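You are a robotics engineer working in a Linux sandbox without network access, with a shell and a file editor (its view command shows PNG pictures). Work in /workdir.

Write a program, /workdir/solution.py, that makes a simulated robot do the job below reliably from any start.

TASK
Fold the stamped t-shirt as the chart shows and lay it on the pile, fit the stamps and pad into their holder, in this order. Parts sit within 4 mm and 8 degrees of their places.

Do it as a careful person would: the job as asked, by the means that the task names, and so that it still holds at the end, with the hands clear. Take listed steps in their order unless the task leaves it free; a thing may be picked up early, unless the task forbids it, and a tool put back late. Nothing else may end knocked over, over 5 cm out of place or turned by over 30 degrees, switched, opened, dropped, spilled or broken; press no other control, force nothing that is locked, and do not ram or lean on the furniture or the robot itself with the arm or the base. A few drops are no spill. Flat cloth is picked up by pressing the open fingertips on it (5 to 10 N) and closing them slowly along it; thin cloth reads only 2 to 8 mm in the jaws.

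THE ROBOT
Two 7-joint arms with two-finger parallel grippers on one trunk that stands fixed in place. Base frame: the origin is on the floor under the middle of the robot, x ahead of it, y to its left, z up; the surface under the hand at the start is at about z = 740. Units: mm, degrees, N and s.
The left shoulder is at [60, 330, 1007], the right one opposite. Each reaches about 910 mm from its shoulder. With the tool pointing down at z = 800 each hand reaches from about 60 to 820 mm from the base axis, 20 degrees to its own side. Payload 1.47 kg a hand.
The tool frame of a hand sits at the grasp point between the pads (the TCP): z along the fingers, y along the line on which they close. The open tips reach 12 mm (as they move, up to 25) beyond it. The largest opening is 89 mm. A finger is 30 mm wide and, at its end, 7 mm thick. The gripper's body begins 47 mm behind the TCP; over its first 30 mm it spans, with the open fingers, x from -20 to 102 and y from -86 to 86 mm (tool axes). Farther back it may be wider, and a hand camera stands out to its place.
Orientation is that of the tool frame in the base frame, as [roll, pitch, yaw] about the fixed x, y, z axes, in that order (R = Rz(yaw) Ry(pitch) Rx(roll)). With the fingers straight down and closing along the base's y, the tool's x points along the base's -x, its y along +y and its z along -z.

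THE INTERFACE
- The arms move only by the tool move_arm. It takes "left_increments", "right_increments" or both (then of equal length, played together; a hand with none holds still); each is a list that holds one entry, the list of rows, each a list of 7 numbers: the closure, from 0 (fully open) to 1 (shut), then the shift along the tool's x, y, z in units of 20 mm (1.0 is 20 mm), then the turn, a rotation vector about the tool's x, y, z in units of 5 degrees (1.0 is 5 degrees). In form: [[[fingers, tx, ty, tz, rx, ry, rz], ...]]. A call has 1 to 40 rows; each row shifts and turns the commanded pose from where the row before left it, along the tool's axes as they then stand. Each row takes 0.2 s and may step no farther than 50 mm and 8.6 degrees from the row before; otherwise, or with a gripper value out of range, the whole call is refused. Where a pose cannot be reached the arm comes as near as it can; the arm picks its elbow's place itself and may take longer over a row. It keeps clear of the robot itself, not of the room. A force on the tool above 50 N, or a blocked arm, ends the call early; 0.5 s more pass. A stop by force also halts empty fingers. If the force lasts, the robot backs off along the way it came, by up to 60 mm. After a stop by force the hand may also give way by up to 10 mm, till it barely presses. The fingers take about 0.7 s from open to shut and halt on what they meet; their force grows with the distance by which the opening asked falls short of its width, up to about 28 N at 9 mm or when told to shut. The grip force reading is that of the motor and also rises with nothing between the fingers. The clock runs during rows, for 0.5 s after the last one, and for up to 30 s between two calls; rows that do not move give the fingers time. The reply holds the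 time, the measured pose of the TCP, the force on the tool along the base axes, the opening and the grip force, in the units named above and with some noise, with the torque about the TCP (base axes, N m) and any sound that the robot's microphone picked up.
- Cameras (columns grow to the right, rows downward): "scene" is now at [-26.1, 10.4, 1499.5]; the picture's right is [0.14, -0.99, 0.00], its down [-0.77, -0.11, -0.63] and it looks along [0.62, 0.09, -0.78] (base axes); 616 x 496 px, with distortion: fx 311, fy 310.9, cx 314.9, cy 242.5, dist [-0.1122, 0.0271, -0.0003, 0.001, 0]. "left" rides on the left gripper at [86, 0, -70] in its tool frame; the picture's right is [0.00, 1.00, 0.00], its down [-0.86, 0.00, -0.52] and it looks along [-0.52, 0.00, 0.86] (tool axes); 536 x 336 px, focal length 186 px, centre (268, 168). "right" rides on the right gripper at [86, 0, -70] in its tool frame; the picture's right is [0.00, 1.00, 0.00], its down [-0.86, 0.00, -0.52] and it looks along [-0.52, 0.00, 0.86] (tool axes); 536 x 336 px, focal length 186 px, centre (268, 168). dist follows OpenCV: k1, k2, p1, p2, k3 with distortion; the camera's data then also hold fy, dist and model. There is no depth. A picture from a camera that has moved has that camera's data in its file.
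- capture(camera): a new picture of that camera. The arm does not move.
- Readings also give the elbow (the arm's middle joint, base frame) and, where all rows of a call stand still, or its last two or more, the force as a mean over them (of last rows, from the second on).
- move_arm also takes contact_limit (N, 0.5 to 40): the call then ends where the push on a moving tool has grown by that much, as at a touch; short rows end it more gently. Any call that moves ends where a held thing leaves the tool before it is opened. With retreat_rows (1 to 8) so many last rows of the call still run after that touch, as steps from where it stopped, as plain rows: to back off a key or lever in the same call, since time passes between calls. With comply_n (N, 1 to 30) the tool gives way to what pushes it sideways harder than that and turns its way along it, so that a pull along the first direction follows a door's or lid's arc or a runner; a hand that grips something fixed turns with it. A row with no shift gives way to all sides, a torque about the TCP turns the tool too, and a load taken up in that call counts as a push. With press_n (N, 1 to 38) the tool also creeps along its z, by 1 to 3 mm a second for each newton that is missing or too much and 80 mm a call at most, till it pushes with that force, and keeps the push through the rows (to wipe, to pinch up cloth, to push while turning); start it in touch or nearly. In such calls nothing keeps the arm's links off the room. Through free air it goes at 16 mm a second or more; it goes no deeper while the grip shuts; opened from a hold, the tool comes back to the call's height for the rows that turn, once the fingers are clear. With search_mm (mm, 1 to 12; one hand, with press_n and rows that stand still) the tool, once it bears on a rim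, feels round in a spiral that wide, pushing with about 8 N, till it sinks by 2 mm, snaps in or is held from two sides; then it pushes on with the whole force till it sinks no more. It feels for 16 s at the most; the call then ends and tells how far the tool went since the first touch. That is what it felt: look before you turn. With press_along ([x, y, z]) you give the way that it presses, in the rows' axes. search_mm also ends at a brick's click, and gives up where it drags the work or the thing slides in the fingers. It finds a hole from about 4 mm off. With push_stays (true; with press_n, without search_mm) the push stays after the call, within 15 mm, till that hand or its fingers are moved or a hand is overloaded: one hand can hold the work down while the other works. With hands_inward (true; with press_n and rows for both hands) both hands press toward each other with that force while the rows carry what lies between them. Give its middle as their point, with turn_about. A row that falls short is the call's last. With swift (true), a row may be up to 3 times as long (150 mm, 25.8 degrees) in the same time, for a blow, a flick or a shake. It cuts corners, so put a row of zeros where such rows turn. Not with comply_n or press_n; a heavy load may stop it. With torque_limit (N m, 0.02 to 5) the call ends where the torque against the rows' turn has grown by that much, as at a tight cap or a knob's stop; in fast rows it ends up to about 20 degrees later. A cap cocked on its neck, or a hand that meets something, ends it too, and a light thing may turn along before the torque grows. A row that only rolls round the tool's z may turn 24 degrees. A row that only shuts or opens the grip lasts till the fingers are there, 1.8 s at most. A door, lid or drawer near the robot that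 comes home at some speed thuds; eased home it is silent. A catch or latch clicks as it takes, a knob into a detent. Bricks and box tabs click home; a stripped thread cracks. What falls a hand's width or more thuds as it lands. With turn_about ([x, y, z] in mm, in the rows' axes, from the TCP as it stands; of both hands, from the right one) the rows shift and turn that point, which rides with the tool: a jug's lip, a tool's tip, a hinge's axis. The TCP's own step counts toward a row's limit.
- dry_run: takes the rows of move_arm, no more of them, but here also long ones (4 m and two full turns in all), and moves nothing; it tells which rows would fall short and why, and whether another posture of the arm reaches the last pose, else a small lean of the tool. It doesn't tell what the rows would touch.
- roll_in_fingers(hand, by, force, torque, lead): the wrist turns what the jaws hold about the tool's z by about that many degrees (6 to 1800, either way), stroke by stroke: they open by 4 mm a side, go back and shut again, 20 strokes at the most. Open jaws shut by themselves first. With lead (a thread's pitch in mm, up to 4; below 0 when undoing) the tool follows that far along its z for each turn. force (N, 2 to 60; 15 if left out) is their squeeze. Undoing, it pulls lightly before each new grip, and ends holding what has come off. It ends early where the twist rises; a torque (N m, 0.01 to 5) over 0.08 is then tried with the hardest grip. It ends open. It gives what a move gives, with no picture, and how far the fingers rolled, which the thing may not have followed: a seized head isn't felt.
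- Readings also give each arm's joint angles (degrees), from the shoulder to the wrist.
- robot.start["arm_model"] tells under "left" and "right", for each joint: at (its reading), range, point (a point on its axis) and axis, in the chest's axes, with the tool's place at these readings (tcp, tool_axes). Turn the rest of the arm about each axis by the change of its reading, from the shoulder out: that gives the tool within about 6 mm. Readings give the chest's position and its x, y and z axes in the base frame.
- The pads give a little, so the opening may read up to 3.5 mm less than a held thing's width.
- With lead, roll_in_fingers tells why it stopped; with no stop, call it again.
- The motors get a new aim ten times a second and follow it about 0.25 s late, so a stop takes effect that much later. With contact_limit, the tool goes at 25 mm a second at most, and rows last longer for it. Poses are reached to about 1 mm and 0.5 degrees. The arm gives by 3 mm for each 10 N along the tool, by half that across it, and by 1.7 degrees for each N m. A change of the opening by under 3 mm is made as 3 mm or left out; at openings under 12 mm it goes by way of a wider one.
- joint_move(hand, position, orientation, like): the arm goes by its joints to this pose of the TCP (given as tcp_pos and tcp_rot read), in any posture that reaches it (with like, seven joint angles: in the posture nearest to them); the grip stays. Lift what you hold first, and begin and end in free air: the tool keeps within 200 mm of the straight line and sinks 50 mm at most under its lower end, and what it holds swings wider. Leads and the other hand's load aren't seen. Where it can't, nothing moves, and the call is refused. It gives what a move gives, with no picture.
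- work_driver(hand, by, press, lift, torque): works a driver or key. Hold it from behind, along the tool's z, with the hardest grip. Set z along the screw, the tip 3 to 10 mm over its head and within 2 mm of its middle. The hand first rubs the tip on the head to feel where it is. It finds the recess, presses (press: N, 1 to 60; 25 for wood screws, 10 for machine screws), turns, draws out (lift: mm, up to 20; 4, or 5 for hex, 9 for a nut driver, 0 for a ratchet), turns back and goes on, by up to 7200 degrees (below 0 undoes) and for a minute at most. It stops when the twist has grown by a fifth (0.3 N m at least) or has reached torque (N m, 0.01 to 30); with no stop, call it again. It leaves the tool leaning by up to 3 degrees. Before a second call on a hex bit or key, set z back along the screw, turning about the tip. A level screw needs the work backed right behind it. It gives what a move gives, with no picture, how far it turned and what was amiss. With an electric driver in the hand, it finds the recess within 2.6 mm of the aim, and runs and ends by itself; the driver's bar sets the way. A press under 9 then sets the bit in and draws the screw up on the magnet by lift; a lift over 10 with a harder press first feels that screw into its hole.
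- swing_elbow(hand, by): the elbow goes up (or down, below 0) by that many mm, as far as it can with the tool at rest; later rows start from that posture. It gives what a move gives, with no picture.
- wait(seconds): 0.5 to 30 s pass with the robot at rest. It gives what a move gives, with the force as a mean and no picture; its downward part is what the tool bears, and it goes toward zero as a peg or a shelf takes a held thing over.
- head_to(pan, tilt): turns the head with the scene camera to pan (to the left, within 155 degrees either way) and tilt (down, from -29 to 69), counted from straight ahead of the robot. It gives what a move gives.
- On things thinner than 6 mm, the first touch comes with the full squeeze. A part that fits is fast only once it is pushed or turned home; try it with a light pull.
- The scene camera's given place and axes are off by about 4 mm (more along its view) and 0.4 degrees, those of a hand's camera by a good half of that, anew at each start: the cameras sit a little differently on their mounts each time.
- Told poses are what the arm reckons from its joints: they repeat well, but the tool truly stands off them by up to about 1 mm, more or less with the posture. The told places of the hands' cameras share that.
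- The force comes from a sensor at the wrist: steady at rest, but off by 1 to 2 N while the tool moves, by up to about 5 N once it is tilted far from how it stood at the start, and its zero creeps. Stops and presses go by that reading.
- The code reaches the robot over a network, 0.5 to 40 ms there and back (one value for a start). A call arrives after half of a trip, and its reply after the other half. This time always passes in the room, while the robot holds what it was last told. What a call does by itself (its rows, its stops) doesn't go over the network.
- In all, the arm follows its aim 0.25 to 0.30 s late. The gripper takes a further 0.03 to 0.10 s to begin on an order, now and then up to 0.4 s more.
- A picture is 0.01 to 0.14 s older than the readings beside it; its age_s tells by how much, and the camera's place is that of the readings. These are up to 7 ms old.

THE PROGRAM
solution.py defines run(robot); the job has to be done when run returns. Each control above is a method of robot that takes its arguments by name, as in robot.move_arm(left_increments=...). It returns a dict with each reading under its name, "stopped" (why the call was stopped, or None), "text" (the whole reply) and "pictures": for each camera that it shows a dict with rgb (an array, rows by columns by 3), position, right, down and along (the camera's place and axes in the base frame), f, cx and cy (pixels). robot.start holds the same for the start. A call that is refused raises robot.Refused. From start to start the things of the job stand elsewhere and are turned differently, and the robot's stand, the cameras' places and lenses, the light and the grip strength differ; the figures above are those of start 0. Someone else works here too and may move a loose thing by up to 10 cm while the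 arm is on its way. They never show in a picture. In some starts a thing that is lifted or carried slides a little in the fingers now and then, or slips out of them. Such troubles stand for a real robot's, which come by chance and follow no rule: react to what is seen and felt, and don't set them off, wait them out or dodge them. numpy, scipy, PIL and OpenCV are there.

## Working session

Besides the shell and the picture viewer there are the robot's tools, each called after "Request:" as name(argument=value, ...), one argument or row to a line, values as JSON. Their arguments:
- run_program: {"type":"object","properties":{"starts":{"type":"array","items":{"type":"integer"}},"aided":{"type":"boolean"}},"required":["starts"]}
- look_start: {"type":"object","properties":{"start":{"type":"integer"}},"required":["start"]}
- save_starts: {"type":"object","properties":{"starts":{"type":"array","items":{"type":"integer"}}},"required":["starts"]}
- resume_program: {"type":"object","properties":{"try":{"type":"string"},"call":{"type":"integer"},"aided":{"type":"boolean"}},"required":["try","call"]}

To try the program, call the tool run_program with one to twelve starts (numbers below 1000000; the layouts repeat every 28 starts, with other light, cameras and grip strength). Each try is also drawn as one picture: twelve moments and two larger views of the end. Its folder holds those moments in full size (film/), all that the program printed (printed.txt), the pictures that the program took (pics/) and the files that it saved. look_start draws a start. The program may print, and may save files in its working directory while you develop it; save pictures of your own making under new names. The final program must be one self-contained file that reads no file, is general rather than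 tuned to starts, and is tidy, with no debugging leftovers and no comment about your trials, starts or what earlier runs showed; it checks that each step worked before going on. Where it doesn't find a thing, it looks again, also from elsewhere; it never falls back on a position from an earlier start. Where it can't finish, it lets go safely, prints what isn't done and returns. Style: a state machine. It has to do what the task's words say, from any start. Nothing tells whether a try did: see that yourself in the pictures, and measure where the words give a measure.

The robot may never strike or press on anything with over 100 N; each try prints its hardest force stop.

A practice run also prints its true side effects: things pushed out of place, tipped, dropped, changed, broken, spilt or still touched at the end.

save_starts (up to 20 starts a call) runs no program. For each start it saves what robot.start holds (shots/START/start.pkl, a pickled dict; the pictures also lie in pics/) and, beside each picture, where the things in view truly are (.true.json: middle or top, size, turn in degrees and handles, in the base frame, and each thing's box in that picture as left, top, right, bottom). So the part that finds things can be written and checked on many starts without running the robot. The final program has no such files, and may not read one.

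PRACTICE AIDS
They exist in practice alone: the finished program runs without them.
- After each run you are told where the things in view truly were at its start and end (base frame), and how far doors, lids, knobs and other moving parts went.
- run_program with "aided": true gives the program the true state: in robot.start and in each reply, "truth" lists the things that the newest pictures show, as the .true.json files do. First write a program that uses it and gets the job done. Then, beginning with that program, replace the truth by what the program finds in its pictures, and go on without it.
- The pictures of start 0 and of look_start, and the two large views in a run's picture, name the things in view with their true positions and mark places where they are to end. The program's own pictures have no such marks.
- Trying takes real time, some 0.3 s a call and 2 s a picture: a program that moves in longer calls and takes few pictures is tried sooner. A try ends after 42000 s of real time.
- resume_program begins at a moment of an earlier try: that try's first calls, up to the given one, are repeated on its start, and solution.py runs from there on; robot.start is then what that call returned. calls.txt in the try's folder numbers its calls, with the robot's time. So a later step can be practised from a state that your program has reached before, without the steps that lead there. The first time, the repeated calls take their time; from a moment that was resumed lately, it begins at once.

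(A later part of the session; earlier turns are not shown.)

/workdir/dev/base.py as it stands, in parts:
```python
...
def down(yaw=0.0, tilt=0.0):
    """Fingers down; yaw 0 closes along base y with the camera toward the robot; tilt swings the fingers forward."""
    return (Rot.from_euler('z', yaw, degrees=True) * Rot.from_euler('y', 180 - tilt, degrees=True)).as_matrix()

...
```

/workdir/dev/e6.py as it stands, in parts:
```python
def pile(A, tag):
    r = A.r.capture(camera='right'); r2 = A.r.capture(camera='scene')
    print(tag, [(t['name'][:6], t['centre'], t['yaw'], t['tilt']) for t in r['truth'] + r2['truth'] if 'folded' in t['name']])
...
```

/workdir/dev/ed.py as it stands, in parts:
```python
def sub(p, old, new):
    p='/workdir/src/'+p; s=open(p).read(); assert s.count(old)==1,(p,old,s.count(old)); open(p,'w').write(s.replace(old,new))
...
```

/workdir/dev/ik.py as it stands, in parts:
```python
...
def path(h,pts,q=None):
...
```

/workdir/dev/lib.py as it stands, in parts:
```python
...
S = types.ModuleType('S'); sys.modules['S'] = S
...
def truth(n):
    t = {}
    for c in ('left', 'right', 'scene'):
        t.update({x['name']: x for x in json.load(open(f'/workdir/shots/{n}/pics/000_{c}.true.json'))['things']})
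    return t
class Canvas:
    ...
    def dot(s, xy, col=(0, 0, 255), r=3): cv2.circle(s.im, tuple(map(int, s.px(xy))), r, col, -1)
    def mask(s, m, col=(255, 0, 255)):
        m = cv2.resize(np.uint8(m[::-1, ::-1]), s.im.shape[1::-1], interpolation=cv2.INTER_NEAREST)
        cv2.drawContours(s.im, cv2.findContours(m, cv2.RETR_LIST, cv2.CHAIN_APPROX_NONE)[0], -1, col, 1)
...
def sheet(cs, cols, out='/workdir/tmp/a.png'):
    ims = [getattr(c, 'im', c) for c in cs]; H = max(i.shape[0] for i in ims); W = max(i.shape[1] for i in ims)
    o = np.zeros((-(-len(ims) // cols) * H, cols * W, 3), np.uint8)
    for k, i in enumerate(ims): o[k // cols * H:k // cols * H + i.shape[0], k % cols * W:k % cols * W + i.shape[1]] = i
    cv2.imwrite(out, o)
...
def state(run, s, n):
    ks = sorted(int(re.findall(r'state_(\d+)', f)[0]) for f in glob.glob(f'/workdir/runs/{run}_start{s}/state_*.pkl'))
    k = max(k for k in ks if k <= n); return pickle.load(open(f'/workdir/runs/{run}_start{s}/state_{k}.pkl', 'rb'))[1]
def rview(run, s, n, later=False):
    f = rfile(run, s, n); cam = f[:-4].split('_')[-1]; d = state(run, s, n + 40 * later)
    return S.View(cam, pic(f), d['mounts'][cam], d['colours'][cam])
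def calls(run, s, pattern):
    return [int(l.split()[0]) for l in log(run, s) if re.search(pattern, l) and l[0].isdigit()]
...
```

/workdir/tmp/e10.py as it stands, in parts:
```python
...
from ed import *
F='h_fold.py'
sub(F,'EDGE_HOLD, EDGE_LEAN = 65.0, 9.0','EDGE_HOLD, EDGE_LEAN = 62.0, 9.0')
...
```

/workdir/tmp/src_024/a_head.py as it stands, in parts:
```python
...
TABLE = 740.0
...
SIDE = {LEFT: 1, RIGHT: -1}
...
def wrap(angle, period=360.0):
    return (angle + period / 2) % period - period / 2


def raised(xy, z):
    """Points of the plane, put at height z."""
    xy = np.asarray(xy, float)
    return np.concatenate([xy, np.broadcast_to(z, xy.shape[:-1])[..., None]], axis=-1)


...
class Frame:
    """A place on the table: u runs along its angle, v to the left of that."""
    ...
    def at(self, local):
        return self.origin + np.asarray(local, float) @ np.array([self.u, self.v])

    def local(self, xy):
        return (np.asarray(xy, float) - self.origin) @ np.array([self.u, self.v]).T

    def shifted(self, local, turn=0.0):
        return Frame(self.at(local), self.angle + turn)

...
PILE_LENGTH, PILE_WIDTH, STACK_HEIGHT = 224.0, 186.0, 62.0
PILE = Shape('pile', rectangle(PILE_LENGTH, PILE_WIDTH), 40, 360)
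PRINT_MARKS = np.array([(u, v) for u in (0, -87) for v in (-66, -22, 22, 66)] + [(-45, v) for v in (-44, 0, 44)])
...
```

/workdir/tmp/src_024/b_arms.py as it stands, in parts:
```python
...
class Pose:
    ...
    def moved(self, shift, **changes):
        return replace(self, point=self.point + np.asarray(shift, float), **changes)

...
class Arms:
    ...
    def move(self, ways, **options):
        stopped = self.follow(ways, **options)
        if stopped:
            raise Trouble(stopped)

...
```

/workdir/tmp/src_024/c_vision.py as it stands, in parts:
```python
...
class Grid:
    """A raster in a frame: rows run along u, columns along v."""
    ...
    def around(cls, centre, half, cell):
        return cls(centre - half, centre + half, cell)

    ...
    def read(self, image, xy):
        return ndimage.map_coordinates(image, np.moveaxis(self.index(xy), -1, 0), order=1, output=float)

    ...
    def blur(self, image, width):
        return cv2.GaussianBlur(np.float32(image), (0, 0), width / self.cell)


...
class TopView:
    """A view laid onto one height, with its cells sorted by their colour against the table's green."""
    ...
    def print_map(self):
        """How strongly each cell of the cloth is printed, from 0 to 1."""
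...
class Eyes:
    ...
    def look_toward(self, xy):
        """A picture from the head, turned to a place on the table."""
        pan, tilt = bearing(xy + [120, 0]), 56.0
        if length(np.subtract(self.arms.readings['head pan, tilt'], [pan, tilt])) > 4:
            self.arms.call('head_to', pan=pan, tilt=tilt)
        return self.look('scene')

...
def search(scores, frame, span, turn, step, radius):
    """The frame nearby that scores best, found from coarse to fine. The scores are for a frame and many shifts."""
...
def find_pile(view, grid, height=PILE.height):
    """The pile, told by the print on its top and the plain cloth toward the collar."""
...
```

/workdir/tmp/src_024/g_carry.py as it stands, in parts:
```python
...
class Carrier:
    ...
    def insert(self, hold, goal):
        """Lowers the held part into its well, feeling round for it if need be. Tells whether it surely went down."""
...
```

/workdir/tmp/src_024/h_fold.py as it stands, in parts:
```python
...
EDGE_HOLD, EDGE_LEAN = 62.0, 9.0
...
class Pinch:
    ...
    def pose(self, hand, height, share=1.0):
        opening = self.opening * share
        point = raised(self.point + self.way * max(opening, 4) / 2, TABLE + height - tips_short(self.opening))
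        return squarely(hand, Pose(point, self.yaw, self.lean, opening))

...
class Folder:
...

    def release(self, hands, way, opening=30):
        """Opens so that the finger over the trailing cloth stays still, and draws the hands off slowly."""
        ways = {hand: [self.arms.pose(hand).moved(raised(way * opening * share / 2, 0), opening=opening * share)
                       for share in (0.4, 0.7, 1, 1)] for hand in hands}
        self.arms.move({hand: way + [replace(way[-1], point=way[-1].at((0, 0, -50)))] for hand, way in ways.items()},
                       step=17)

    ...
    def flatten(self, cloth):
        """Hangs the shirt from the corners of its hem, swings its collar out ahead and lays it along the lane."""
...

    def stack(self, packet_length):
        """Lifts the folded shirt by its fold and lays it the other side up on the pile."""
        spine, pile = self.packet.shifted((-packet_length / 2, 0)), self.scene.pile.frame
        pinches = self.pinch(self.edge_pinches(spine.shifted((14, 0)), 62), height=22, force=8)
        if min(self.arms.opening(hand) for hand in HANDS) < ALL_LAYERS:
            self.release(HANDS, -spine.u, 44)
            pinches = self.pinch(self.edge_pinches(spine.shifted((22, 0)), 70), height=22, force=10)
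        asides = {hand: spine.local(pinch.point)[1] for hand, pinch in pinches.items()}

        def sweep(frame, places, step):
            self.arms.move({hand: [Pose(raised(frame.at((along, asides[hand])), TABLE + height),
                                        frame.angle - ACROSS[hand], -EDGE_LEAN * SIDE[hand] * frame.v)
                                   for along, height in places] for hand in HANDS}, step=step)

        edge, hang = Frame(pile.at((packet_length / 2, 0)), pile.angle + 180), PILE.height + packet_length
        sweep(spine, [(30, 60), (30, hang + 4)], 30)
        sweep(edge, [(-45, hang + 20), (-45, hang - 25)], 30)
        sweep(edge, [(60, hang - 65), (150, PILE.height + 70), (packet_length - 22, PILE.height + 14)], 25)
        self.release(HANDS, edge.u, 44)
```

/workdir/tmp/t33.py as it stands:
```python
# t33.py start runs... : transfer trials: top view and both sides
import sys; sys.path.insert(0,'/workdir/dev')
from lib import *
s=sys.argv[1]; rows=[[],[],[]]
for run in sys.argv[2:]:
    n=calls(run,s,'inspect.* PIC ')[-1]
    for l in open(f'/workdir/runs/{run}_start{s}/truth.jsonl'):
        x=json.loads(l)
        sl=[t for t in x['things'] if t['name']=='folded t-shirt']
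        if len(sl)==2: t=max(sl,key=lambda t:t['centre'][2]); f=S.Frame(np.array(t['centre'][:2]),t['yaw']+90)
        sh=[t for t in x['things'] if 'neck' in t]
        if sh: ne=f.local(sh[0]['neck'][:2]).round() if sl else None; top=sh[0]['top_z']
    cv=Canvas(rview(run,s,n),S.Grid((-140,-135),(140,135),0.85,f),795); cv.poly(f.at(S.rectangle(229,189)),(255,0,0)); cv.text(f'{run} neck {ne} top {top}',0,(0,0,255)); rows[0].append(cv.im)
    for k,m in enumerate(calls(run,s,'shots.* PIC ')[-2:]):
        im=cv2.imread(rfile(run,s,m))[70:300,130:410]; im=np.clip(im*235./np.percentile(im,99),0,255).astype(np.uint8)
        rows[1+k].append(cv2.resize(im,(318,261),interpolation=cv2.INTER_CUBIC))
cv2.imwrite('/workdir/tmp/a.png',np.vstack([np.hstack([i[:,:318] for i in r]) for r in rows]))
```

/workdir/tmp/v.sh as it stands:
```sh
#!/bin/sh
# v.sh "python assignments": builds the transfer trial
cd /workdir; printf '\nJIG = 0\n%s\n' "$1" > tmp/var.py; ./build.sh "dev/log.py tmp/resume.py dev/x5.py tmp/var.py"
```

View /workdir/tmp/a.png

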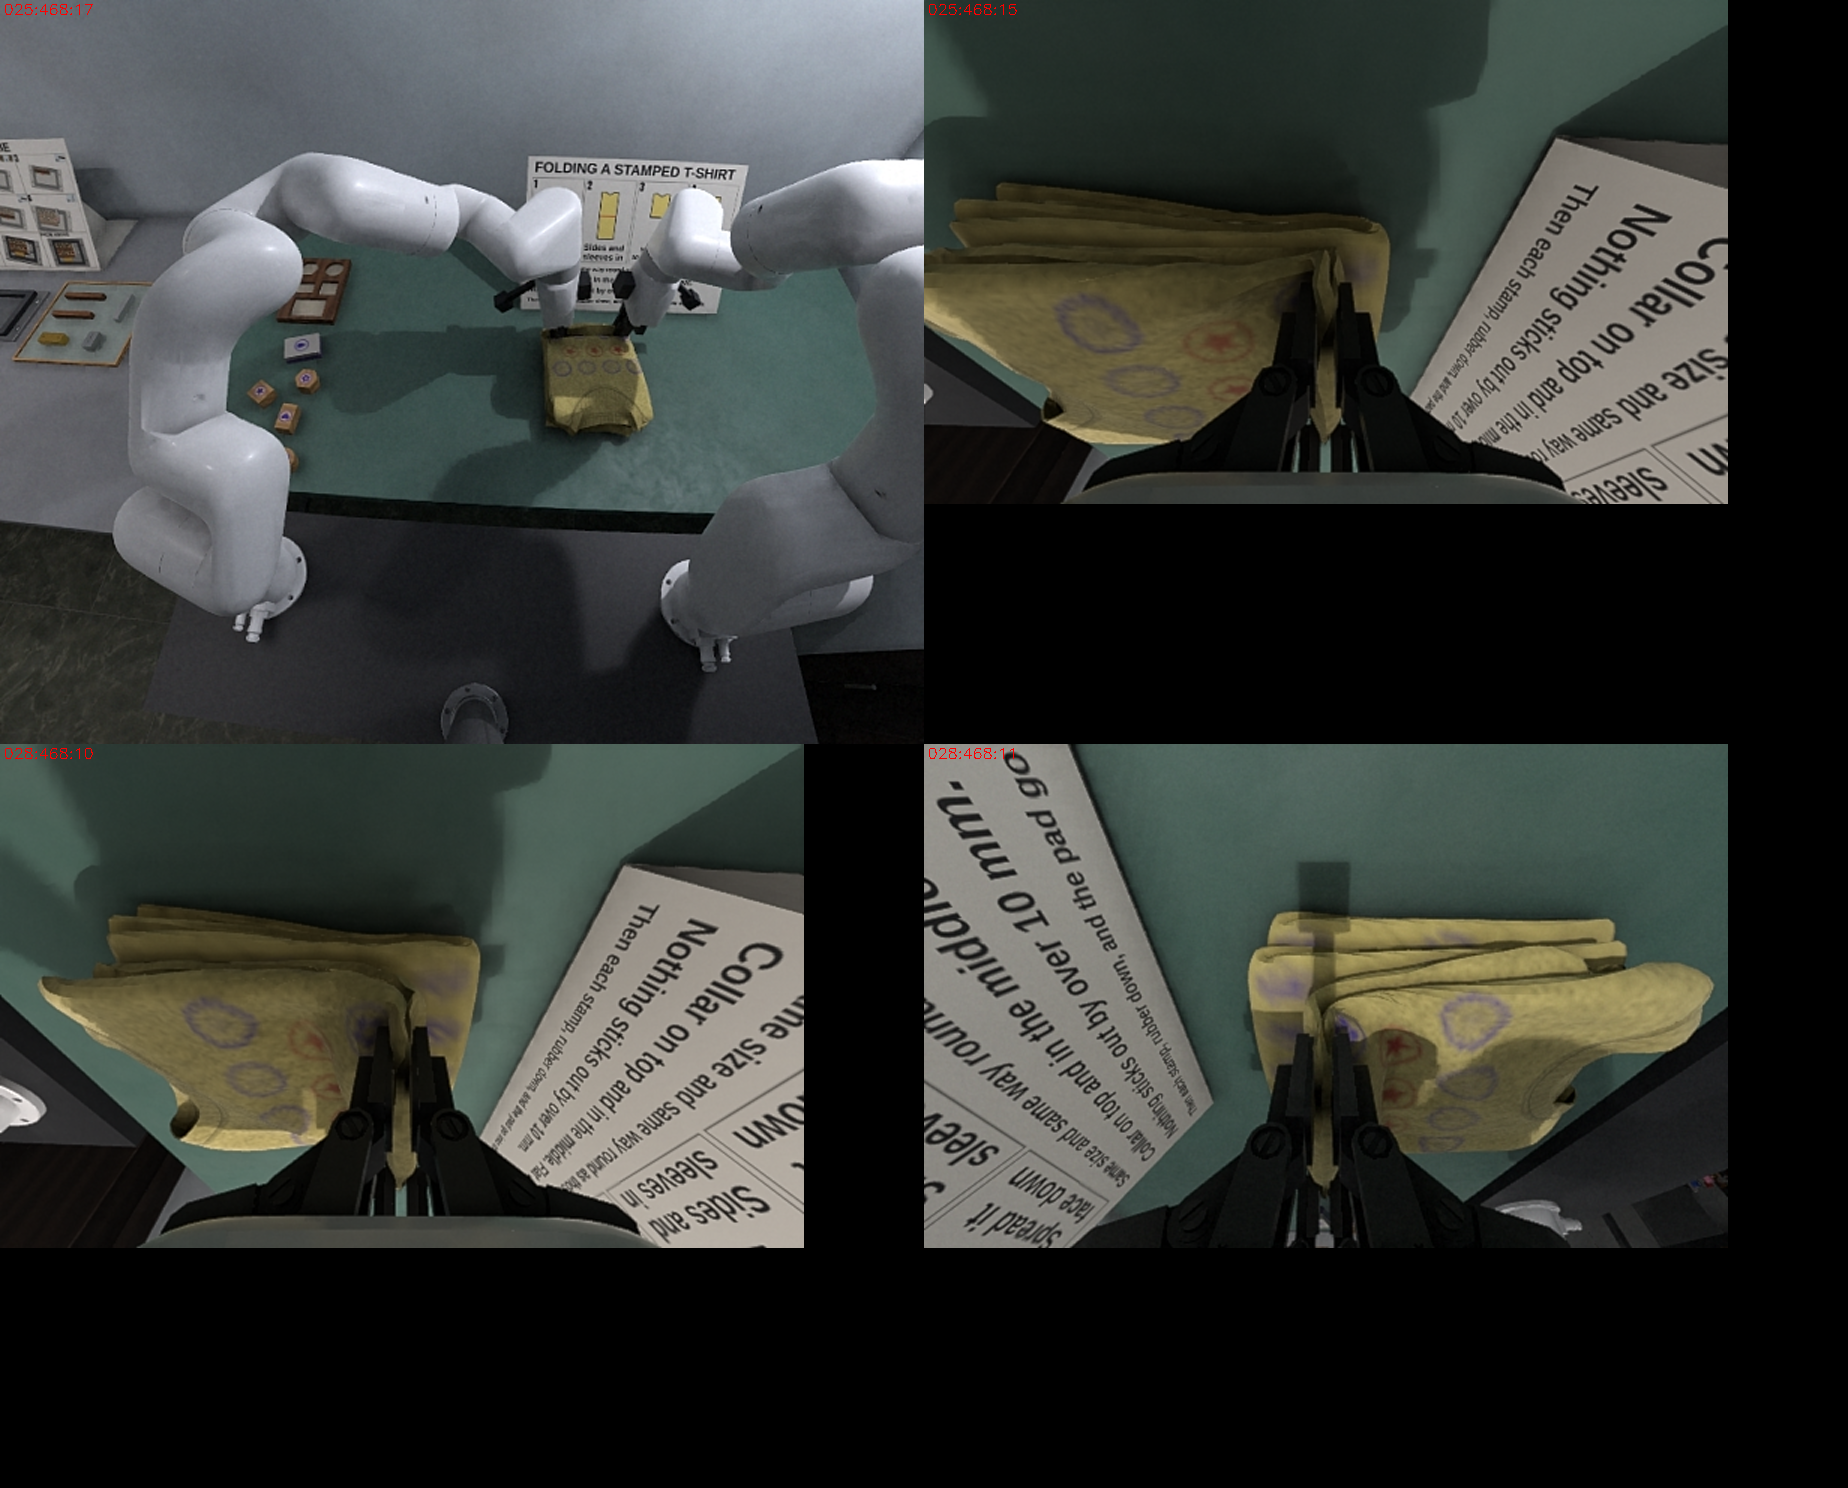

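```bash
cd /workdir && sed -n 135,351p src/c_vision.py
```

```text
        inner = self.grid.depth(self.cloth) > 9
        if not inner.any():
            return np.zeros(self.grid.shape)
        bluer = self.grid.blur(self.blue, 3) - np.percentile(self.blue[inner], 65) - 0.045
        redder = np.where(bluer > -0.09, self.grid.blur(self.red, 3) - np.median(self.red[inner]) - 0.05, 0)
        return np.clip(np.maximum(bluer, redder) / 0.06, 0, 1) * inner


def table_colour(view):
    """The chroma and the brightness of the table, as this camera shows them."""
    rgb, seen = view.rectify(Grid((380, -800), (800, 400), 6.0), TABLE)
    rgb = rgb[seen & (rgb[..., 1] > 40)]
    tones = chroma(rgb)
    greenest = np.median(tones[tones[:, 0] <= np.percentile(tones[:, 0], 30)], axis=0)
    table = np.linalg.norm(tones - greenest, axis=1) < 0.12
    return np.append(np.median(tones[table], axis=0), np.median(rgb[table, 1]))


class Eyes:
    """The three cameras. They are set true against each other on things that several of them have seen."""

    def __init__(self, arms):
        self.arms = arms
        self.mounts = {camera: np.zeros(6) for camera in MOUNT_ERROR}
        self.colours = {camera: table_colour(View(camera, picture, self.mounts[camera]))
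                        for camera, picture in arms.robot.start['pictures'].items()}
        self.sightings, self.heights = [], []

    def look(self, camera):
        picture = self.arms.robot.capture(camera=camera)['pictures'][camera]
        return View(camera, picture, self.mounts[camera], self.colours[camera])

    def renewed(self, view):
        return View(view.camera, view.picture, self.mounts[view.camera], view.table_colour)

    def look_toward(self, xy):
        """A picture from the head, turned to a place on the table."""
        pan, tilt = bearing(xy + [120, 0]), 56.0
        if length(np.subtract(self.arms.readings['head pan, tilt'], [pan, tilt])) > 4:
            self.arms.call('head_to', pan=pan, tilt=tilt)
        return self.look('scene')

    def trued(self, camera):
        return any(view.camera == camera for view, _ in self.heights)

    def gauge(self, view, item):
        """Notes how high a camera truly stood, by the size that a thing has in its picture."""
        self.heights.append((view, view.position[2] - seeming_lift(view, item)[0]))

    def calibrate(self, sightings, trust):
        """Takes up sightings (view, item) of one thing at rest, and gives that thing where it best fits them."""
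        item = sightings[-1][1]
        self.sightings.append((item.top[2], trust, [(view, view.project(seen.top)) for view, seen in sightings]))
        spread = np.concatenate(list(MOUNT_ERROR.values()))

        def remounted(view, errors):
            return View(view.camera, view.picture, mounts(errors)[view.camera])

        def mounts(errors):
            return dict(zip(MOUNT_ERROR, (errors * spread).reshape(3, 6)))

        def places(errors, z, views):
            return np.array([remounted(view, errors).cast(pixel, z) for view, pixel in views])

        def misfit(errors):
            seen = [weight * places(errors, z, views) for z, weight, views in self.sightings]
            return np.concatenate([errors, [remounted(view, errors).position[2] - z for view, z in self.heights],
                                   *((points - points.mean(axis=0)).ravel() for points in seen)])

        best = optimize.least_squares(misfit, np.zeros(18), method='lm', max_nfev=40).x
        self.mounts = mounts(best)
        return replace(item, frame=Frame(places(best, item.top[2], self.sightings[-1][2]).mean(axis=0), item.frame.angle))


# ---------------------------------------------------------------- finding rigid things

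def search(scores, frame, span, turn, step, radius):
    """The frame nearby that scores best, found from coarse to fine. The scores are for a frame and many shifts."""
    for _ in range(4):
        steps = np.arange(-math.ceil(span / step), math.ceil(span / step) + 1) * step
        shifts = np.array(list(itertools.product(steps, steps)))
        turns = np.linspace(-turn, turn, 1 + 2 * math.ceil(turn / math.degrees(step / radius)))
        table = np.array([scores(frame.shifted((0, 0), angle), shifts) for angle in turns])
        row, column = np.unravel_index(table.argmax(), table.shape)
        frame = Frame(frame.origin + shifts[column], frame.angle + turns[row])
        span, turn, step = step, min(turn, math.degrees(step / radius)), step / 2.9
    return frame, table.max()


def edges_of(view, item, filled, spacing):
    """The edges that a camera sees of an item, as points in its frame at the height of its top, with normals and weights.

    The wells of the holder show their rims, or else the parts that fill them.
    """
    frame, z = item.frame, item.top[2]
    prisms = [(item.shape.outline, 1, z, item.foot)]
    for part in PARTS if item.shape is HOLDER else ():
        floor = z - WELL_DEPTH
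        prisms.append((part.outline + part.well, 1, floor + part.height, z) if part in filled else
                      (part.outline + part.well, -1, z, floor))
    shadows = {part: view.silhouette(Item(part, frame.shifted(part.well), z), z, part.height - WELL_DEPTH)
               for part in filled}
    edges = []
    for owner, (outline, side, top, foot) in zip((None, *PARTS), prisms):
        points, normals = edge_samples(outline, spacing)
        rims = frame.at(points + (side < 0) * WELL_PLAY * normals)
        walls = side * ((frame.local(view.position[:2]) - points) * normals).sum(axis=1) > 0
        edges += [(*frame.local(point), *normal, weight)
                  for among, height, weight in ((slice(None), top, 1.0), (walls, foot, 0.4))
                  for point, normal in zip(view.carry_to(rims[among], height, z), normals[among])
                  if all(part is owner or gap_to(shadow, [point]) > 2 for part, shadow in shadows.items())]
    edges = np.array(edges)
    return edges[:, :2], edges[:, 2:4], edges[:, 4]


def fit(view, guess, span, turn, filled=(), least_seen=0.6):
    """Lays an item's edges onto those of the picture, near a guess. Gives the item and a score up to 1."""
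    top = guess.top
    pixel = view.pixel_size(top)
    radius = np.linalg.norm(guess.shape.outline, axis=1).max()
    grid = Grid.around(top[:2], radius + span + 40, max(pixel / 2, radius / 150))
    rgb, seen = view.rectify(grid, top[2])
    red, green, blue = np.moveaxis(grid.blur(rgb, 0.5 * pixel) / view.table_colour[2], -1, 0)
    tones = np.array([(red + green + blue) / 4, 2 * (red - green), 2 * (blue - green)])
    du, dv = np.gradient(tones * pixel / grid.blur(green + 0.3, 8 * pixel), grid.cell, axis=(1, 2))
    seen = grid.depth(seen) > 2 * pixel
    maps = [(a * b).sum(axis=0) * seen for a, b in ((du, du), (du, dv), (dv, dv))]

    def scores(frame, shifts):
        points, normals, weights = edges_of(view, replace(guess, frame=frame), filled, max(radius / 14, 3.0))
        places, (nu, nv) = frame.at(points), Frame(np.zeros(2), frame.angle).at(normals).T
        uu, uv, vv = (grid.read(image, places + shifts[:, None]) for image in maps)
        edge = np.sqrt(np.maximum(nu * nu * uu + 2 * nu * nv * uv + nv * nv * vv, 0))
        return (edge / (edge + 0.2)) @ weights / max(grid.read(seen, places) @ weights, least_seen * weights.sum())

    frame, score = search(scores, guess.frame, span, turn, max(1.6 * pixel, span / 7), radius)
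    return replace(guess, frame=frame), score


def best_rectangle(grid, inside, size):
    """The frame of the rectangle that holds most of a map and has least of it round its rim."""
    reach = length(size) / 2 + 20
    stencil = Grid.around(np.zeros(2), math.ceil(reach / grid.cell) * grid.cell, grid.cell)
    best = (-np.inf, None)
    for angle in range(-90, 90, 6):
        beyond = (np.abs(Frame(np.zeros(2), angle).local(stencil.xy)) - np.divide(size, 2)).max(axis=-1)
        kernel = np.float32((beyond < 0) - 0.7 * ((beyond >= 0) & (beyond < 20))) / (beyond < 0).sum()
        match = cv2.filter2D(np.float32(inside), -1, kernel, borderType=cv2.BORDER_CONSTANT)
        if match.max() > best[0]:
            best = (match.max(), Frame(grid.xy[np.unravel_index(match.argmax(), match.shape)], angle))
    return best


def find_holder(view, grid, filled=()):
    top = TopView(view, grid, TABLE + HOLDER.height)
    wood = ndimage.binary_fill_holes(top.wood & (top.light < 1.3)) & ~top.green
    share, frame = best_rectangle(grid, wood, (184, 128))
    if share < 0.35:
        return None
    item, score = max((fit(view, Item(HOLDER, frame.shifted((0, 0), turn)), 18, 9, filled) for turn in (0, 180)),
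                      key=lambda result: result[1])
    return item if score > 0.25 else None


def find_pile(view, grid, height=PILE.height):
    """The pile, told by the print on its top and the plain cloth toward the collar."""
    top = TopView(view, grid, TABLE + height)
    printed = top.print_map()
    _, frame = best_rectangle(grid, top.cloth + 4 * printed, (PILE_LENGTH, PILE_WIDTH))
    marks, plain = grid.blur(printed, 7), grid.blur(top.cloth * (1 - printed), 7)

    def scores(frame, shifts):
        return (grid.read(marks, frame.at(PRINT_MARKS) + shifts[:, None]).mean(axis=1)
                * grid.read(plain, frame.at(PLAIN_MARKS) + shifts[:, None]).mean(axis=1))

    frame, score = search(scores, frame, 48, 180, 12, 90)
    return Item(PILE, frame) if score > 0.25 else None


def spots_of(grid, mask, radius):
    """The middles of the blobs in a mask that are at least this thick."""
    depth, spots = grid.blur(grid.depth(mask), 4), []
    while depth.max() > radius and len(spots) < 12:
        spots.append(grid.xy[np.unravel_index(depth.argmax(), depth.shape)])
        depth[np.linalg.norm(grid.xy - spots[-1], axis=-1) < 36] = 0
    return spots


def labels_near(view, xy, foot, radius):
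    """The middles of the blue labels that stamps and pad bear, the nearest first."""
    grid = Grid.around(xy, radius + 15, 1.0)
    top = TopView(view, grid, foot + 26)
    ink = top.seen & (top.light > 0.25) & (top.blue - 0.45 * np.abs(top.red - 0.4) > 0.07) & ~top.cloth
    labels = ndimage.binary_fill_holes(grid.grown(ink, 6))
    return sorted((spot for spot in spots_of(grid, labels, 6) if length(spot - xy) < radius),
                  key=lambda spot: length(spot - xy))


def is_part(item, score):
    """Whether a fit is good enough; the pad's dark edges show less clearly than those of the stamps."""
    return score > (0.34 if item.shape is PAD else 0.39)


def seeming_lift(view, item):
    """How much higher a thing seems to stand by its size, as it does to a camera whose height is off, and its score then."""
    lifts, top = np.linspace(-8, 8, 7), item.top[2]
    frames = [Frame(view.carry_to(item.frame.origin, top, top + lift), item.frame.angle) for lift in lifts]
    scores = np.array([fit(view, Item(item.shape, frame, item.foot + lift), 1.5, 0)[1] for frame, lift in zip(frames, lifts)])
    return np.average(lifts, weights=np.exp((scores - scores.max()) / 0.015)), scores.max()


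def identify(view, xy, shapes, foot):
    """How each shape would stand with its label at this place, with its score; the best comes first."""
    items = [fit(view, Item(shape, Frame(xy), foot), 6, shape.period / 2)[0] for shape in shapes]
    return sorted(((item, seeming_lift(view, item)[1]) for item in items), key=lambda result: -result[1])
```

```bash
cd /workdir && cat src/f_scene.py
```

```text
# ---------------------------------------------------------------- where everything is

ZONE_HALF = 275.0


class Scene:
    """Finds the things of the job and keeps track of them."""

    def __init__(self, arms, eyes):
        self.arms, self.eyes = arms, eyes
        self.table = self.lane = self.heap = self.holder = self.pile = self.cover = None
        self.parts, self.fitted, self.homes = {}, set(), {}
        self.clues = {}

    # -- looking

    def overview(self, y):
        self.arms.rest(*HANDS)
        return self.eyes.look_toward(np.array([500.0, y]))

    def close_view(self, target, distance, roll=None, hand=None):
        """A picture from the nearer hand, with its wrist rolled about as given or as it is."""
        hand = hand or min(HANDS, key=lambda hand: length(target - SHOULDER[hand]))
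        roll = roll or np.clip(twist(hand, self.arms.pose(hand)), 90, 270)
        for farther, turn in itertools.product((0, 60, 160), (0, -30, 30, -60, 60, -90, 90)):
            pose = looking(hand, target, distance + farther, azimuth(hand, target) + roll + turn)
            if self.table.allows(hand, pose):
                self.arms.rest(OTHER[hand])
                self.arms.travel({hand: pose})
                return self.eyes.look(hand)
        raise Trouble('a place could not be looked at')

    def table_grid(self, cell):
        front, left = self.table.front, self.table.left
        return Grid((front - 80, left - TABLE_WIDTH), (front + 640, left + 460), cell)

    # -- the first survey

    def survey(self):
        for y in (-80, -300, 100):
            view = self.overview(y)
            self.table = find_table(view)
            if self.table:
                self.arms.clearance = self.table.chart_gap
                self.arms.resting[RIGHT][1] = max(self.table.left - TABLE_WIDTH + 165, -730)
                view = self.overview(y)
                self.table = find_table(view) or self.table
                self.holder = find_holder(view, self.table_grid(4.0))
            if self.holder:
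                break
        else:
            raise Trouble('the table with the chart and the holder was not found')
        self.survey_pile(view)
        self.holder = self.true_camera(self.holder, view)
        self.lane = self.best_lane()
        self.heap = self.shirt(self.eyes.renewed(view), TABLE + 10).outline[::4]
        self.find_parts(self.eyes.renewed(view))

    def best_lane(self):
        """The y along which the shirt is spread: clear of the pile, and farther left where that gives it more room."""
        table = self.table
        least = max(-60 if 280 < table.front < 375 else 0, self.pile.outline[:, 1].max() + ZONE_HALF + 10)
        return min(np.minimum(least + np.arange(0, 70, 10), table.left - 235),
                   key=lambda lane: lane + 4 * max(table.front + SHIRT_LENGTH - table.room_for_shirt(lane), 0))

    def survey_pile(self, overview):
        from_head = rough = find_pile(overview, self.table_grid(4.0))
        for y in (self.table.left - 1080, self.table.left - 880):
            spot = np.array([self.table.front + 230, y])
            rough = rough or find_pile(self.close_view(raised(spot, TABLE), 430, 180), Grid.around(spot, 330, 3.0))
        if not rough:
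            raise Trouble('the pile was not found')
        sightings = [(overview, from_head)] if from_head else []
        for roll in (90, 270):
            view = self.close_view(rough.top, 330, roll, RIGHT)
            rough = find_pile(view, Grid.around(rough.frame.origin, 200, 2.0))
            if not rough:
                raise Trouble('the pile was lost from sight')
            sightings.append((view, rough))
        agreeing = [(view, seen) for view, seen in sightings if length(seen.top - rough.top) < 30]
        self.pile = self.eyes.calibrate(agreeing, 0.5)

    def true_camera(self, item, overview=None, hand=None):
        """Looks at a thing from two opposite sides, which shows how the hand's camera sits on its mount."""
        sightings = [(overview, item)] if overview else []
        for roll in (270, 90):
            view = self.close_view(item.top, 245 if item.shape is HOLDER else 175, roll, hand)
            item, score = fit(view, item, 22, 4)
            if score < 0.3:
                raise Trouble(f'the {item.shape.name} was lost from sight')
            sightings.append((view, item))
        for view, item in sightings[-2:]:
            self.eyes.gauge(view, item)
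        return self.eyes.calibrate(sightings, 1.5)

    # -- finding what is missing

    def lose(self, shape, xy):
        """Notes that the holder or a part is not where it should be, and where to look for it first."""
        self.clues[shape] = xy
        self.parts.pop(shape, None)
        self.fitted.discard(shape)

    def find_lost(self):
        if HOLDER in self.clues:
            self.find_holder()
        if len(self.parts) < len(PARTS):
            self.find_parts()

    def find_holder(self):
        clue = self.clues[HOLDER]
        rough = (find_holder(self.close_view(raised(clue, TABLE), 380), Grid.around(clue, 250, 3.0), self.fitted)
                 or find_holder(self.overview(clue[1]), self.table_grid(4.0), self.fitted))
        if not rough:
            raise Trouble('the holder was not found')
        self.clues[HOLDER] = rough.frame.origin
        self.sight_holder(rough)
        del self.clues[HOLDER]

    def small_things(self, overview):
        """Where something small stands on the table, on the holder's side of the pile."""
        grid = self.table_grid(3.0)
        top = TopView(overview, grid, TABLE + 14)
        ahead, aside = np.moveaxis(self.table.chart.local(grid.xy), -1, 0)
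        inside = (grid.depth(grid.fill(self.table.outline)) > 12) & (grid.xy[..., 1] > self.home(self.pile).top[1] + 150)
        inside &= (ahead < -20) | (np.abs(aside) > self.table.chart_width / 2 + 30)
        things = inside & top.seen & ~top.green & ~grid.grown(top.cloth & ~top.wood, 6)
        things &= ~grid.fill(overview.silhouette(self.holder, top.z), 10)
        things &= ~grid.grown(grid.depth(things) > 42, 55)
        return sorted(spots_of(grid, things, 8), key=lambda spot: length(spot - self.holder.frame.origin))

    def labels_about(self, xy):
        return labels_near(self.close_view(raised(xy, TABLE + 26), 280), xy, TABLE, 200)

    def likely_spots(self, overview):
        """Places to look for parts: near where they were lost, where the head sees something, then everywhere."""
        for shape in [shape for shape in PARTS if shape in self.clues]:
            yield from self.labels_about(self.clues.pop(shape))
        yield from self.small_things(overview or self.overview(self.holder.top[1]))
        yield from self.labels_about(self.holder.frame.origin)
        for y, ahead in itertools.product((150, 420, 690, -150), (90, 260, 420)):
            with contextlib.suppress(Trouble):
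                yield from self.labels_about(np.array([self.table.front + ahead, self.table.left - y]))

    def find_parts(self, overview=None):
        for spot in self.likely_spots(overview):
            if self.unknown(spot):
                view = self.close_view(raised(spot, TABLE + 26), 170)
                for label in labels_near(view, spot, TABLE, 45)[:1]:
                    item = self.unknown(label) and self.name_part(view, label)
                    from_head, score = fit(overview, item, 8, 0) if item and overview else (None, 0)
                    if score > 0.3:
                        self.eyes.calibrate([(overview, from_head), (view, item)], 0.6)
            if len(self.parts) == len(PARTS):
                break

    def unknown(self, xy):
        return all(length(xy - item.frame.origin) > 22 for item in self.parts.values())

    def name_part(self, view, label):
        """Tells which part bears a label and notes it; None if it is no part."""
        on_holder, foot = view.carry_to(label, TABLE + 26, self.holder.top[2] + 22), TABLE
        if gap_to(self.holder.outline, [on_holder]) < 0:
            label, foot = on_holder, self.holder.top[2] - 4
        fits = identify(view, label, [shape for shape in PARTS if shape not in self.fitted], foot)
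        item, score = max(fits, key=lambda result: result[1] + 0.02 * (result[0].shape not in self.parts))
        return self.update(item) if is_part(item, score) else None

    # -- keeping track

    def sight_holder(self, guess):
        view = self.close_view(guess.top, 245)
        holder, score = fit(view, guess, 18, 6, self.fitted)
        if score < 0.3:
            self.lose(HOLDER, guess.frame.origin)
            raise Trouble('the holder is not where it was')
        self.update(holder)
        return view

    def check_wells(self):
        """Finds the holder anew and checks that the fitted parts are still in their wells."""
        view = self.sight_holder(self.holder)
        labels = labels_near(view, self.holder.frame.origin, self.holder.top[2] - WELL_DEPTH, 110)
        for shape in list(self.fitted):
            place = self.well(shape).frame.origin
            if all(length(label - place) > 9 for label in labels):
                self.lose(shape, place)
                raise Trouble(f'the {shape.name} is not in its well')

    def sight_pile(self):
        """Finds the pile near its last place, by its print or by that of the shirt that lies on it."""
        view = self.close_view(self.pile.top, 340, hand=RIGHT)
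        grid = Grid.around(self.pile.frame.origin, 240, 2.0)
        seen = find_pile(view, grid, STACK_HEIGHT if self.cover else PILE.height)
        if seen:
            self.pile = replace(seen, frame=seen.frame.shifted(*self.cover)) if self.cover else seen
        elif self.cover:
            raise Trouble('the pile is not where it was')
        else:
            self.survey_pile(self.overview(self.pile.top[1]))
        return self.pile

    def sight_stack(self):
        """Notes where the pile lies under the shirt's print. Tells whether the shirt lies square on the pile."""
        pile, grid = self.pile.frame, Grid.around(self.pile.frame.origin, 200, 2.0)
        view = self.close_view(self.pile.top, 340, hand=RIGHT)
        seen = find_pile(view, grid, STACK_HEIGHT)
        if not seen:
            raise Trouble('the print does not show on the pile')
        self.cover = (seen.frame.local(pile.origin), pile.angle - seen.frame.angle)
        shirt = Cloth(view, grid, TABLE + STACK_HEIGHT, np.True_)
        return seen.frame.near(pile, 50, 12) and shirt.outside(self.pile.outline, 15) < 300

    def home(self, item):
        """Where the holder or the pile stood before the robot moved it."""
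        return self.homes.get(item.shape, item)

    def well(self, shape):
        """A part as it sits in its well."""
        return Item(shape, self.holder.frame.shifted(shape.well), self.holder.top[2] - WELL_DEPTH)

    def update(self, item):
        if item.shape is HOLDER:
            self.holder = item
            self.parts.update({shape: self.well(shape) for shape in self.fitted})
        else:
            self.parts = {shape: other for shape, other in self.parts.items()
                          if shape in self.fitted or length(other.frame.origin - item.frame.origin) > 22}
            self.parts[item.shape] = item
        return item

    def obstacles(self, item):
        """The outlines of the rigid things that the fingers must miss when they hold this one."""
        others = [other.outline for other in self.parts.values() if other.shape is not item.shape]
        return others + ([self.holder.outline] if item.shape is not HOLDER and item.foot == TABLE else [])

    def relief(self, item):
        """How high the things stand that a carried thing has to pass over, on the room's grid."""
        known = ROOM.fill(self.table.outline, 70) | self.table.spare
        things = [(other.outline, other.top[2] - TABLE) for other in (self.holder, *self.parts.values())
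                  if other.shape is not item.shape]
        things += [(outline, 75) for outline in (self.pile.outline, self.heap) if outline is not None]
        return np.max([45 * ~known] + [height * ROOM.fill(outline, 10) for outline, height in things], axis=0)

    def in_zone(self, xy):
        return (xy[..., 1] < self.lane + ZONE_HALF) & (xy[..., 0] < self.table.front + 500)

    def shirt(self, view, z, grid=None):
        """The shirt on the table, apart from the pile."""
        grid = grid or self.table_grid(2.5)
        pile = grid.fill(view.silhouette(self.pile, z), 16)
        return Cloth(view, grid, z, self.table.bare(grid) & ~pile)
```

```bash
cd /workdir && cat > tmp/t34.py <<'E'
import sys; sys.path.insert(0,'/workdir/dev')
from lib import *
MARKS=S.PRINT_MARKS[S.PRINT_MARKS[:,0]>-60]
def print_near(views,guess,z):
    grid=S.Grid.around(guess.origin,150,2.0)
    maps=[S.TopView(v,grid,z).print_map() for v in views]
    marks=grid.blur(np.mean(maps,axis=0),7)
    f,sc=S.search(lambda fr,sh: grid.read(marks,fr.at(MARKS)+sh[:,None]).mean(axis=1),guess,21,14,7,70)
    return f,sc,grid,maps
cs=[]
for run,ns in (('025',[(17,),(15,),(16,),(15,16),(15,16,17)]),('026',[(10,),(11,),(10,11)]),('027',[(10,),(11,),(10,11)]),('028',[(10,),(11,),(10,11)])):
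    s='468'; n=calls(run,s,'inspect.* PIC ')[-1]; p=state(run,s,n)['pile']; pile=S.Frame(p[1],p[2])
    rel=lambda f:(pile.local(f.origin).round(1),round(S.wrap(f.angle-pile.angle),1))
    print(run,'final',rel(S.find_pile(rview(run,s,n),S.Grid.around(pile.origin,200,2.0),62).frame), rel(print_near([rview(run,s,n)],pile.shifted((15,0)),802)[0]))
    for k in ns:
        vs=[rview(run,s,m) for m in k]
        for v in vs: pass
        S.FINGER_ROW=300
        print('  ',k,[ (z,)+rel((r:=print_near(vs,pile.shifted((15,0)),z))[0])+(round(r[1],2),) for z in (798,804,810)])
        if len(k)==1 and run in ('025','028'):
            f,sc,g,maps=print_near(vs,pile.shifted((15,0)),804); cv=Canvas(vs[0],g,804,2); cv.mask(maps[0]>0.5)
            for m in f.at(MARKS): cv.dot(m)
            cs.append(cv)
sheet(cs,5)
E
python3 tmp/t34.py
```

```text
025 final (array([15.5, -3.9]), np.float64(-0.7)) (array([14.7, -4. ]), np.float64(-0.4))
   (17,) [(798, array([6. , 2.9]), np.float64(0.7), np.float64(0.7)), (804, array([10.7,  0.6]), np.float64(0.6), np.float64(0.69)), (810, array([15. , -0.3]), np.float64(0.6), np.float64(0.69))]
   (15,) [(798, array([33.2,  0.7]), np.float64(-13.3), np.float64(0.43)), (804, array([ 25.1, -11.6]), np.float64(-12.5), np.float64(0.39)), (810, array([11. , -9.7]), np.float64(0.8), np.float64(0.33))]
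   (16,) [(798, array([ 38. , -13.7]), np.float64(18.7), np.float64(0.4)), (804, array([29.3,  3.5]), np.float64(16.8), np.float64(0.43)), (810, array([21.2, 16. ]), np.float64(14.2), np.float64(0.41))]
   (15, 16) [(798, array([33.2,  1.8]), np.float64(-13.3), np.float64(0.38)), (804, array([ 25.3, -13.6]), np.float64(-10.4), np.float64(0.33)), (810, array([12. , -7.6]), np.float64(-4.2), np.float64(0.3))]
   (15, 16, 17) [(798, array([14.3,  4.7]), np.float64(1.5), np.float64(0.34)), (804, array([13.3,  2.6]), np.float64(1.7), np.float64(0.42)), (810, array([15.4, -2.2]), np.float64(0.2), np.float64(0.42))]
026 final (array([8.2, 2.1]), np.float64(4.0)) (array([7.7, 3.6]), np.float64(5.3))
   (10,) [(798, array([26.4,  5.1]), np.float64(-7.2), np.float64(0.49)), (804, array([22.6, -6.3]), np.float64(-9.0), np.float64(0.43)), (810, array([7.8, 5.2]), np.float64(7.9), np.float64(0.4))]
   (11,) [(798, array([ 31.2, -10.4]), np.float64(14.2), np.float64(0.36)), (804, array([15.2, -4.9]), np.float64(4.7), np.float64(0.35)), (810, array([11.4,  8.7]), np.float64(7.5), np.float64(0.37))]
   (10, 11) [(798, array([ 31.3, -10.2]), np.float64(14.2), np.float64(0.37)), (804, array([16. , -4.4]), np.float64(0.2), np.float64(0.35)), (810, array([10.4,  6.8]), np.float64(6.8), np.float64(0.38))]
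027 final (array([-2.3, -2.5]), np.float64(1.8)) (array([-2.6, -1. ]), np.float64(3.2))
   (10,) [(798, array([31.3, 11.3]), np.float64(-8.5), np.float64(0.39)), (804, array([23.8, -0.7]), np.float64(-7.2), np.float64(0.4)), (810, array([ 16.8, -14.2]), np.float64(-8.9), np.float64(0.34))]
   (11,) [(798, array([ 35.9, -16.2]), np.float64(16.9), np.float64(0.41)), (804, array([24.9, -1.6]), np.float64(15.0), np.float64(0.37)), (810, array([15.2, 12.7]), np.float64(14.2), np.float64(0.31))]
   (10, 11) [(798, array([ 35.9, -16.2]), np.float64(16.6), np.float64(0.32)), (804, array([24.4, -1. ]), np.float64(-9.1), np.float64(0.33)), (810, array([8.2, 3.2]), np.float64(5.1), np.float64(0.27))]
028 final (array([14.9,  1.2]), np.float64(5.5)) (array([15.1,  1.3]), np.float64(6.3))
   (10,) [(798, array([24.9, 13. ]), np.float64(3.0), np.float64(0.48)), (804, array([22. ,  3.5]), np.float64(3.1), np.float64(0.47)), (810, array([18.6, -5.2]), np.float64(4.2), np.float64(0.43))]
   (11,) [(798, array([27.7,  0.1]), np.float64(18.1), np.float64(0.43)), (804, array([22.5, -8.7]), np.float64(2.6), np.float64(0.47)), (810, array([17.8,  1.6]), np.float64(3.2), np.float64(0.46))]
   (10, 11) [(798, array([22.6, 17.5]), np.float64(0.7), np.float64(0.4)), (804, array([23.2,  0.4]), np.float64(5.9), np.float64(0.42)), (810, array([18.9, -1.4]), np.float64(4.2), np.float64(0.42))]
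```

View /workdir/tmp/a.png

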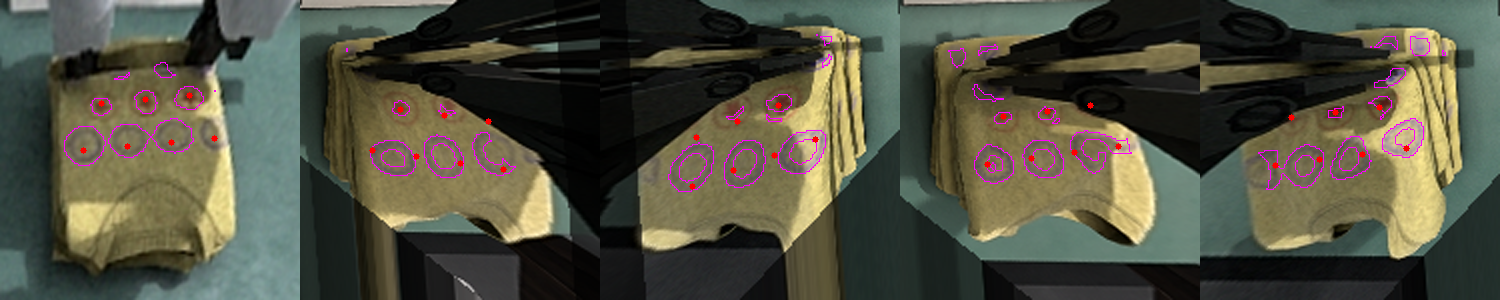

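```bash
cd /workdir
cat dev/ed.py; cat > tmp/e11.py <<'E'
import sys; sys.path.insert(0,'/workdir/dev')
from ed import *
sub('c_vision.py','''def spots_of(grid, mask, radius):''','''def find_print(view, guess):
    """The frame of the print of a shirt that is being laid on the pile, by the two rows of it nearest to the collar."""
    grid, rows = Grid.around(guess.origin, 150, 2.0), PRINT_MARKS[PRINT_MARKS[:, 0] > -60]
    marks = grid.blur(TopView(view, grid, TABLE + STACK_HEIGHT + 6).print_map(), 7)
    frame, score = search(lambda frame, shifts: grid.read(marks, frame.at(rows) + shifts[:, None]).mean(axis=1),
                          guess, 21, 14, 7, 70)
    return frame if score > 0.3 else None


def spots_of(grid, mask, radius):''')
sub('h_fold.py','''    def release(self, hands, way, opening=30):
        """Opens so that the finger over the trailing cloth stays still, and draws the hands off slowly."""
        ways = {hand: [self.arms.pose(hand).moved(raised(way * opening * share / 2, 0), opening=opening * share)
                       for share in (0.4, 0.7, 1, 1)] for hand in hands}
''','''    def release(self, hands, way, opening=30, stroke=0):
        """Opens and draws the hands off slowly. The finger over the trailing cloth stays still, or strokes its end down."""
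        ways = {hand: [self.arms.pose(hand).moved(raised(way * (opening * share / 2 + stroke * part), -0.35 * stroke * part),
                                                  opening=opening * share)
                       for share, part in ((0.4, 0.15), (0.7, 0.4), (1, 0.7), (1, 1))] for hand in hands}
''')
sub('h_fold.py','''        sweep(edge, [(60, hang - 65), (150, PILE.height + 70), (packet_length - 22, PILE.height + 14)], 25)
        self.release(HANDS, edge.u, 44)
''','''        sweep(edge, [(60, hang - 65), (packet_length - 75, PILE.height + 80), (packet_length - 54, PILE.height + 40)], 25)
        for ahead, left_over in ((20, 8), (8, 0)):
            self.draw_square(pile.shifted((packet_length / 2 - 86 + left_over, 0)), ahead - left_over)
        self.release(HANDS, edge.u, 44, stroke=36)
''')
sub('h_fold.py','''    def stack(self, packet_length):''','''    def draw_square(self, goal, expected):
        """Draws the shirt on over the pile till its print comes to a goal, each hand as far as its side lags."""
        guess = goal.shifted((expected, 0))
        seen = find_print(self.eyes.look_toward(np.array([500.0, self.scene.lane])), guess) or guess
        along, across = goal.local(seen.origin)
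        skew = np.clip(math.radians(wrap(seen.angle - goal.angle)) * 0.6 + across / 250, -0.2, 0.2)
        pull = max(along, abs(skew) * EDGE_HOLD / 2)
        self.arms.move({hand: [self.arms.pose(hand).moved(raised(-goal.u * (pull + SIDE[hand] * skew * EDGE_HOLD), 0))]
                        for hand in HANDS}, step=8)

    def stack(self, packet_length):''')
E
python3 tmp/e11.py; cat > tmp/t35.py <<'E'
# find_print on head pictures of piles (first overview) and finished stacks (last overview)
import sys; sys.path.insert(0,'/workdir/dev')
from lib import *
def fp(view,guess,z):
    grid, rows = S.Grid.around(guess.origin, 150, 2.0), S.PRINT_MARKS[S.PRINT_MARKS[:, 0] > -60]
    marks = grid.blur(S.TopView(view, grid, z).print_map(), 7)
    return S.search(lambda frame, shifts: grid.read(marks, frame.at(rows) + shifts[:, None]).mean(axis=1), guess, 21, 14, 7, 70)
for d in sorted(glob.glob('/workdir/runs/02[234]_start*')):
    run,s=d.split('/')[-1].split('_start'); ns=calls(run,s,'overview<flatten.* PIC scene')
    if not ns: continue
    n=ns[0]; f=None
    for l in open(d+'/truth.jsonl'):
        x=json.loads(l)
        if x['n']>n: break
        sl=[t for t in x['things'] if t['name']=='folded t-shirt']
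        if len(sl)==2: t=max(sl,key=lambda t:t['centre'][2]); f=S.Frame(np.array(t['centre'][:2]),t['yaw']+90)
    g,sc=fp(rview(run,s,n),f.shifted((6,-5),4),781)
    print(run,s,f.origin,f.local(g.origin).round(1),round(S.wrap(g.angle-f.angle),1),round(sc,2))
E
python3 tmp/t35.py
```

```text
def sub(p, old, new):
    p='/workdir/src/'+p; s=open(p).read(); assert s.count(old)==1,(p,old,s.count(old)); open(p,'w').write(s.replace(old,new))
def cut(p, a, b):
    s=open('/workdir/src/'+p).read(); i=s.index(a); return s[i:s.index(b,i+1)] if b else s[i:]
def swap(p, a, b, new): sub(p, cut(p,a,b), new)
022 396 [ 486. -966.] [-3.4  2.5] 0.5 0.26
022 398 [ 652. -551.] [-4.9  1.8] -1.1 0.57
022 400 [ 533. -526.] [-2.4  2.6] -0.0 0.44
022 402 [ 534. -655.] [-5.2  4.4] -0.1 0.7
022 403 [ 620. -454.] [-3.1  3.7] 0.8 0.61
022 404 [ 448. -543.] [-0.3  5.4] 0.4 0.82
022 405 [ 610. -656.] [-2.6  2.6] -0.7 0.56
022 409 [ 701. -684.] [-0.8  4. ] -1.1 0.6
022 413 [ 415. -534.] [-5.2  4.5] -0.2 0.71
022 414 [ 502. -542.] [-3.7  1.7] -1.1 0.57
022 416 [ 488. -845.] [-2.2  2.9] 0.2 0.79
022 417 [ 540. -644.] [-4.9  3.2] -0.9 0.63
023 421 [ 483. -477.] [0.3 0.7] 0.2 0.75
023 422 [ 622. -531.] [-1.1  3.2] -0.5 0.6
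023 424 [ 486. -966.] [14.3 10. ] 9.8 0.06
023 425 [ 501. -508.] [-1.9  4.3] -0.0 0.77
023 428 [ 533. -526.] [-4.  2.] -0.2 0.45
023 432 [ 448. -542.] [-2.2  0.9] 0.6 0.81
023 434 [ 482. -619.] [-2.1  2.9] -0.0 0.77
023 436 [ 500. -573.] [-2.7  4.3] -1.1 0.66
023 438 [ 527. -563.] [-1.5  3.2] -0.4 0.61
023 439 [ 490. -639.] [-2.8  5.9] -0.2 0.72
023 443 [ 590. -524.] [-3.6  3.6] -1.3 0.56
024 452 [ 486. -966.] [-2.4  8.1] 2.1 0.32
024 456 [ 533. -526.] [-3.2  4.2] -0.0 0.57
024 457 [ 524. -556.] [-2.   7.2] -0.0 0.77
024 460 [ 448. -543.] [0.6 3.6] 0.6 0.82
024 463 [ 479. -539.] [-3.4  5.9] -0.2 0.71
024 467 [ 490. -639.] [-3.9  3.7] -0.4 0.72
024 468 [ 380. -403.] [-2.2  5. ] -0.0 0.84
024 470 [ 502. -542.] [-4.6  4.5] -1.1 0.63
024 471 [ 590. -524.] [-3.4  4.1] -1.6 0.47
024 474 [ 445. -603.] [-1.9  0. ] 0.1 0.8
024 475 [ 699. -819.] [-2.4  2.6] -0.9 0.51
024 488 [ 448. -542.] [-2.9  2.8] 0.4 0.81
```

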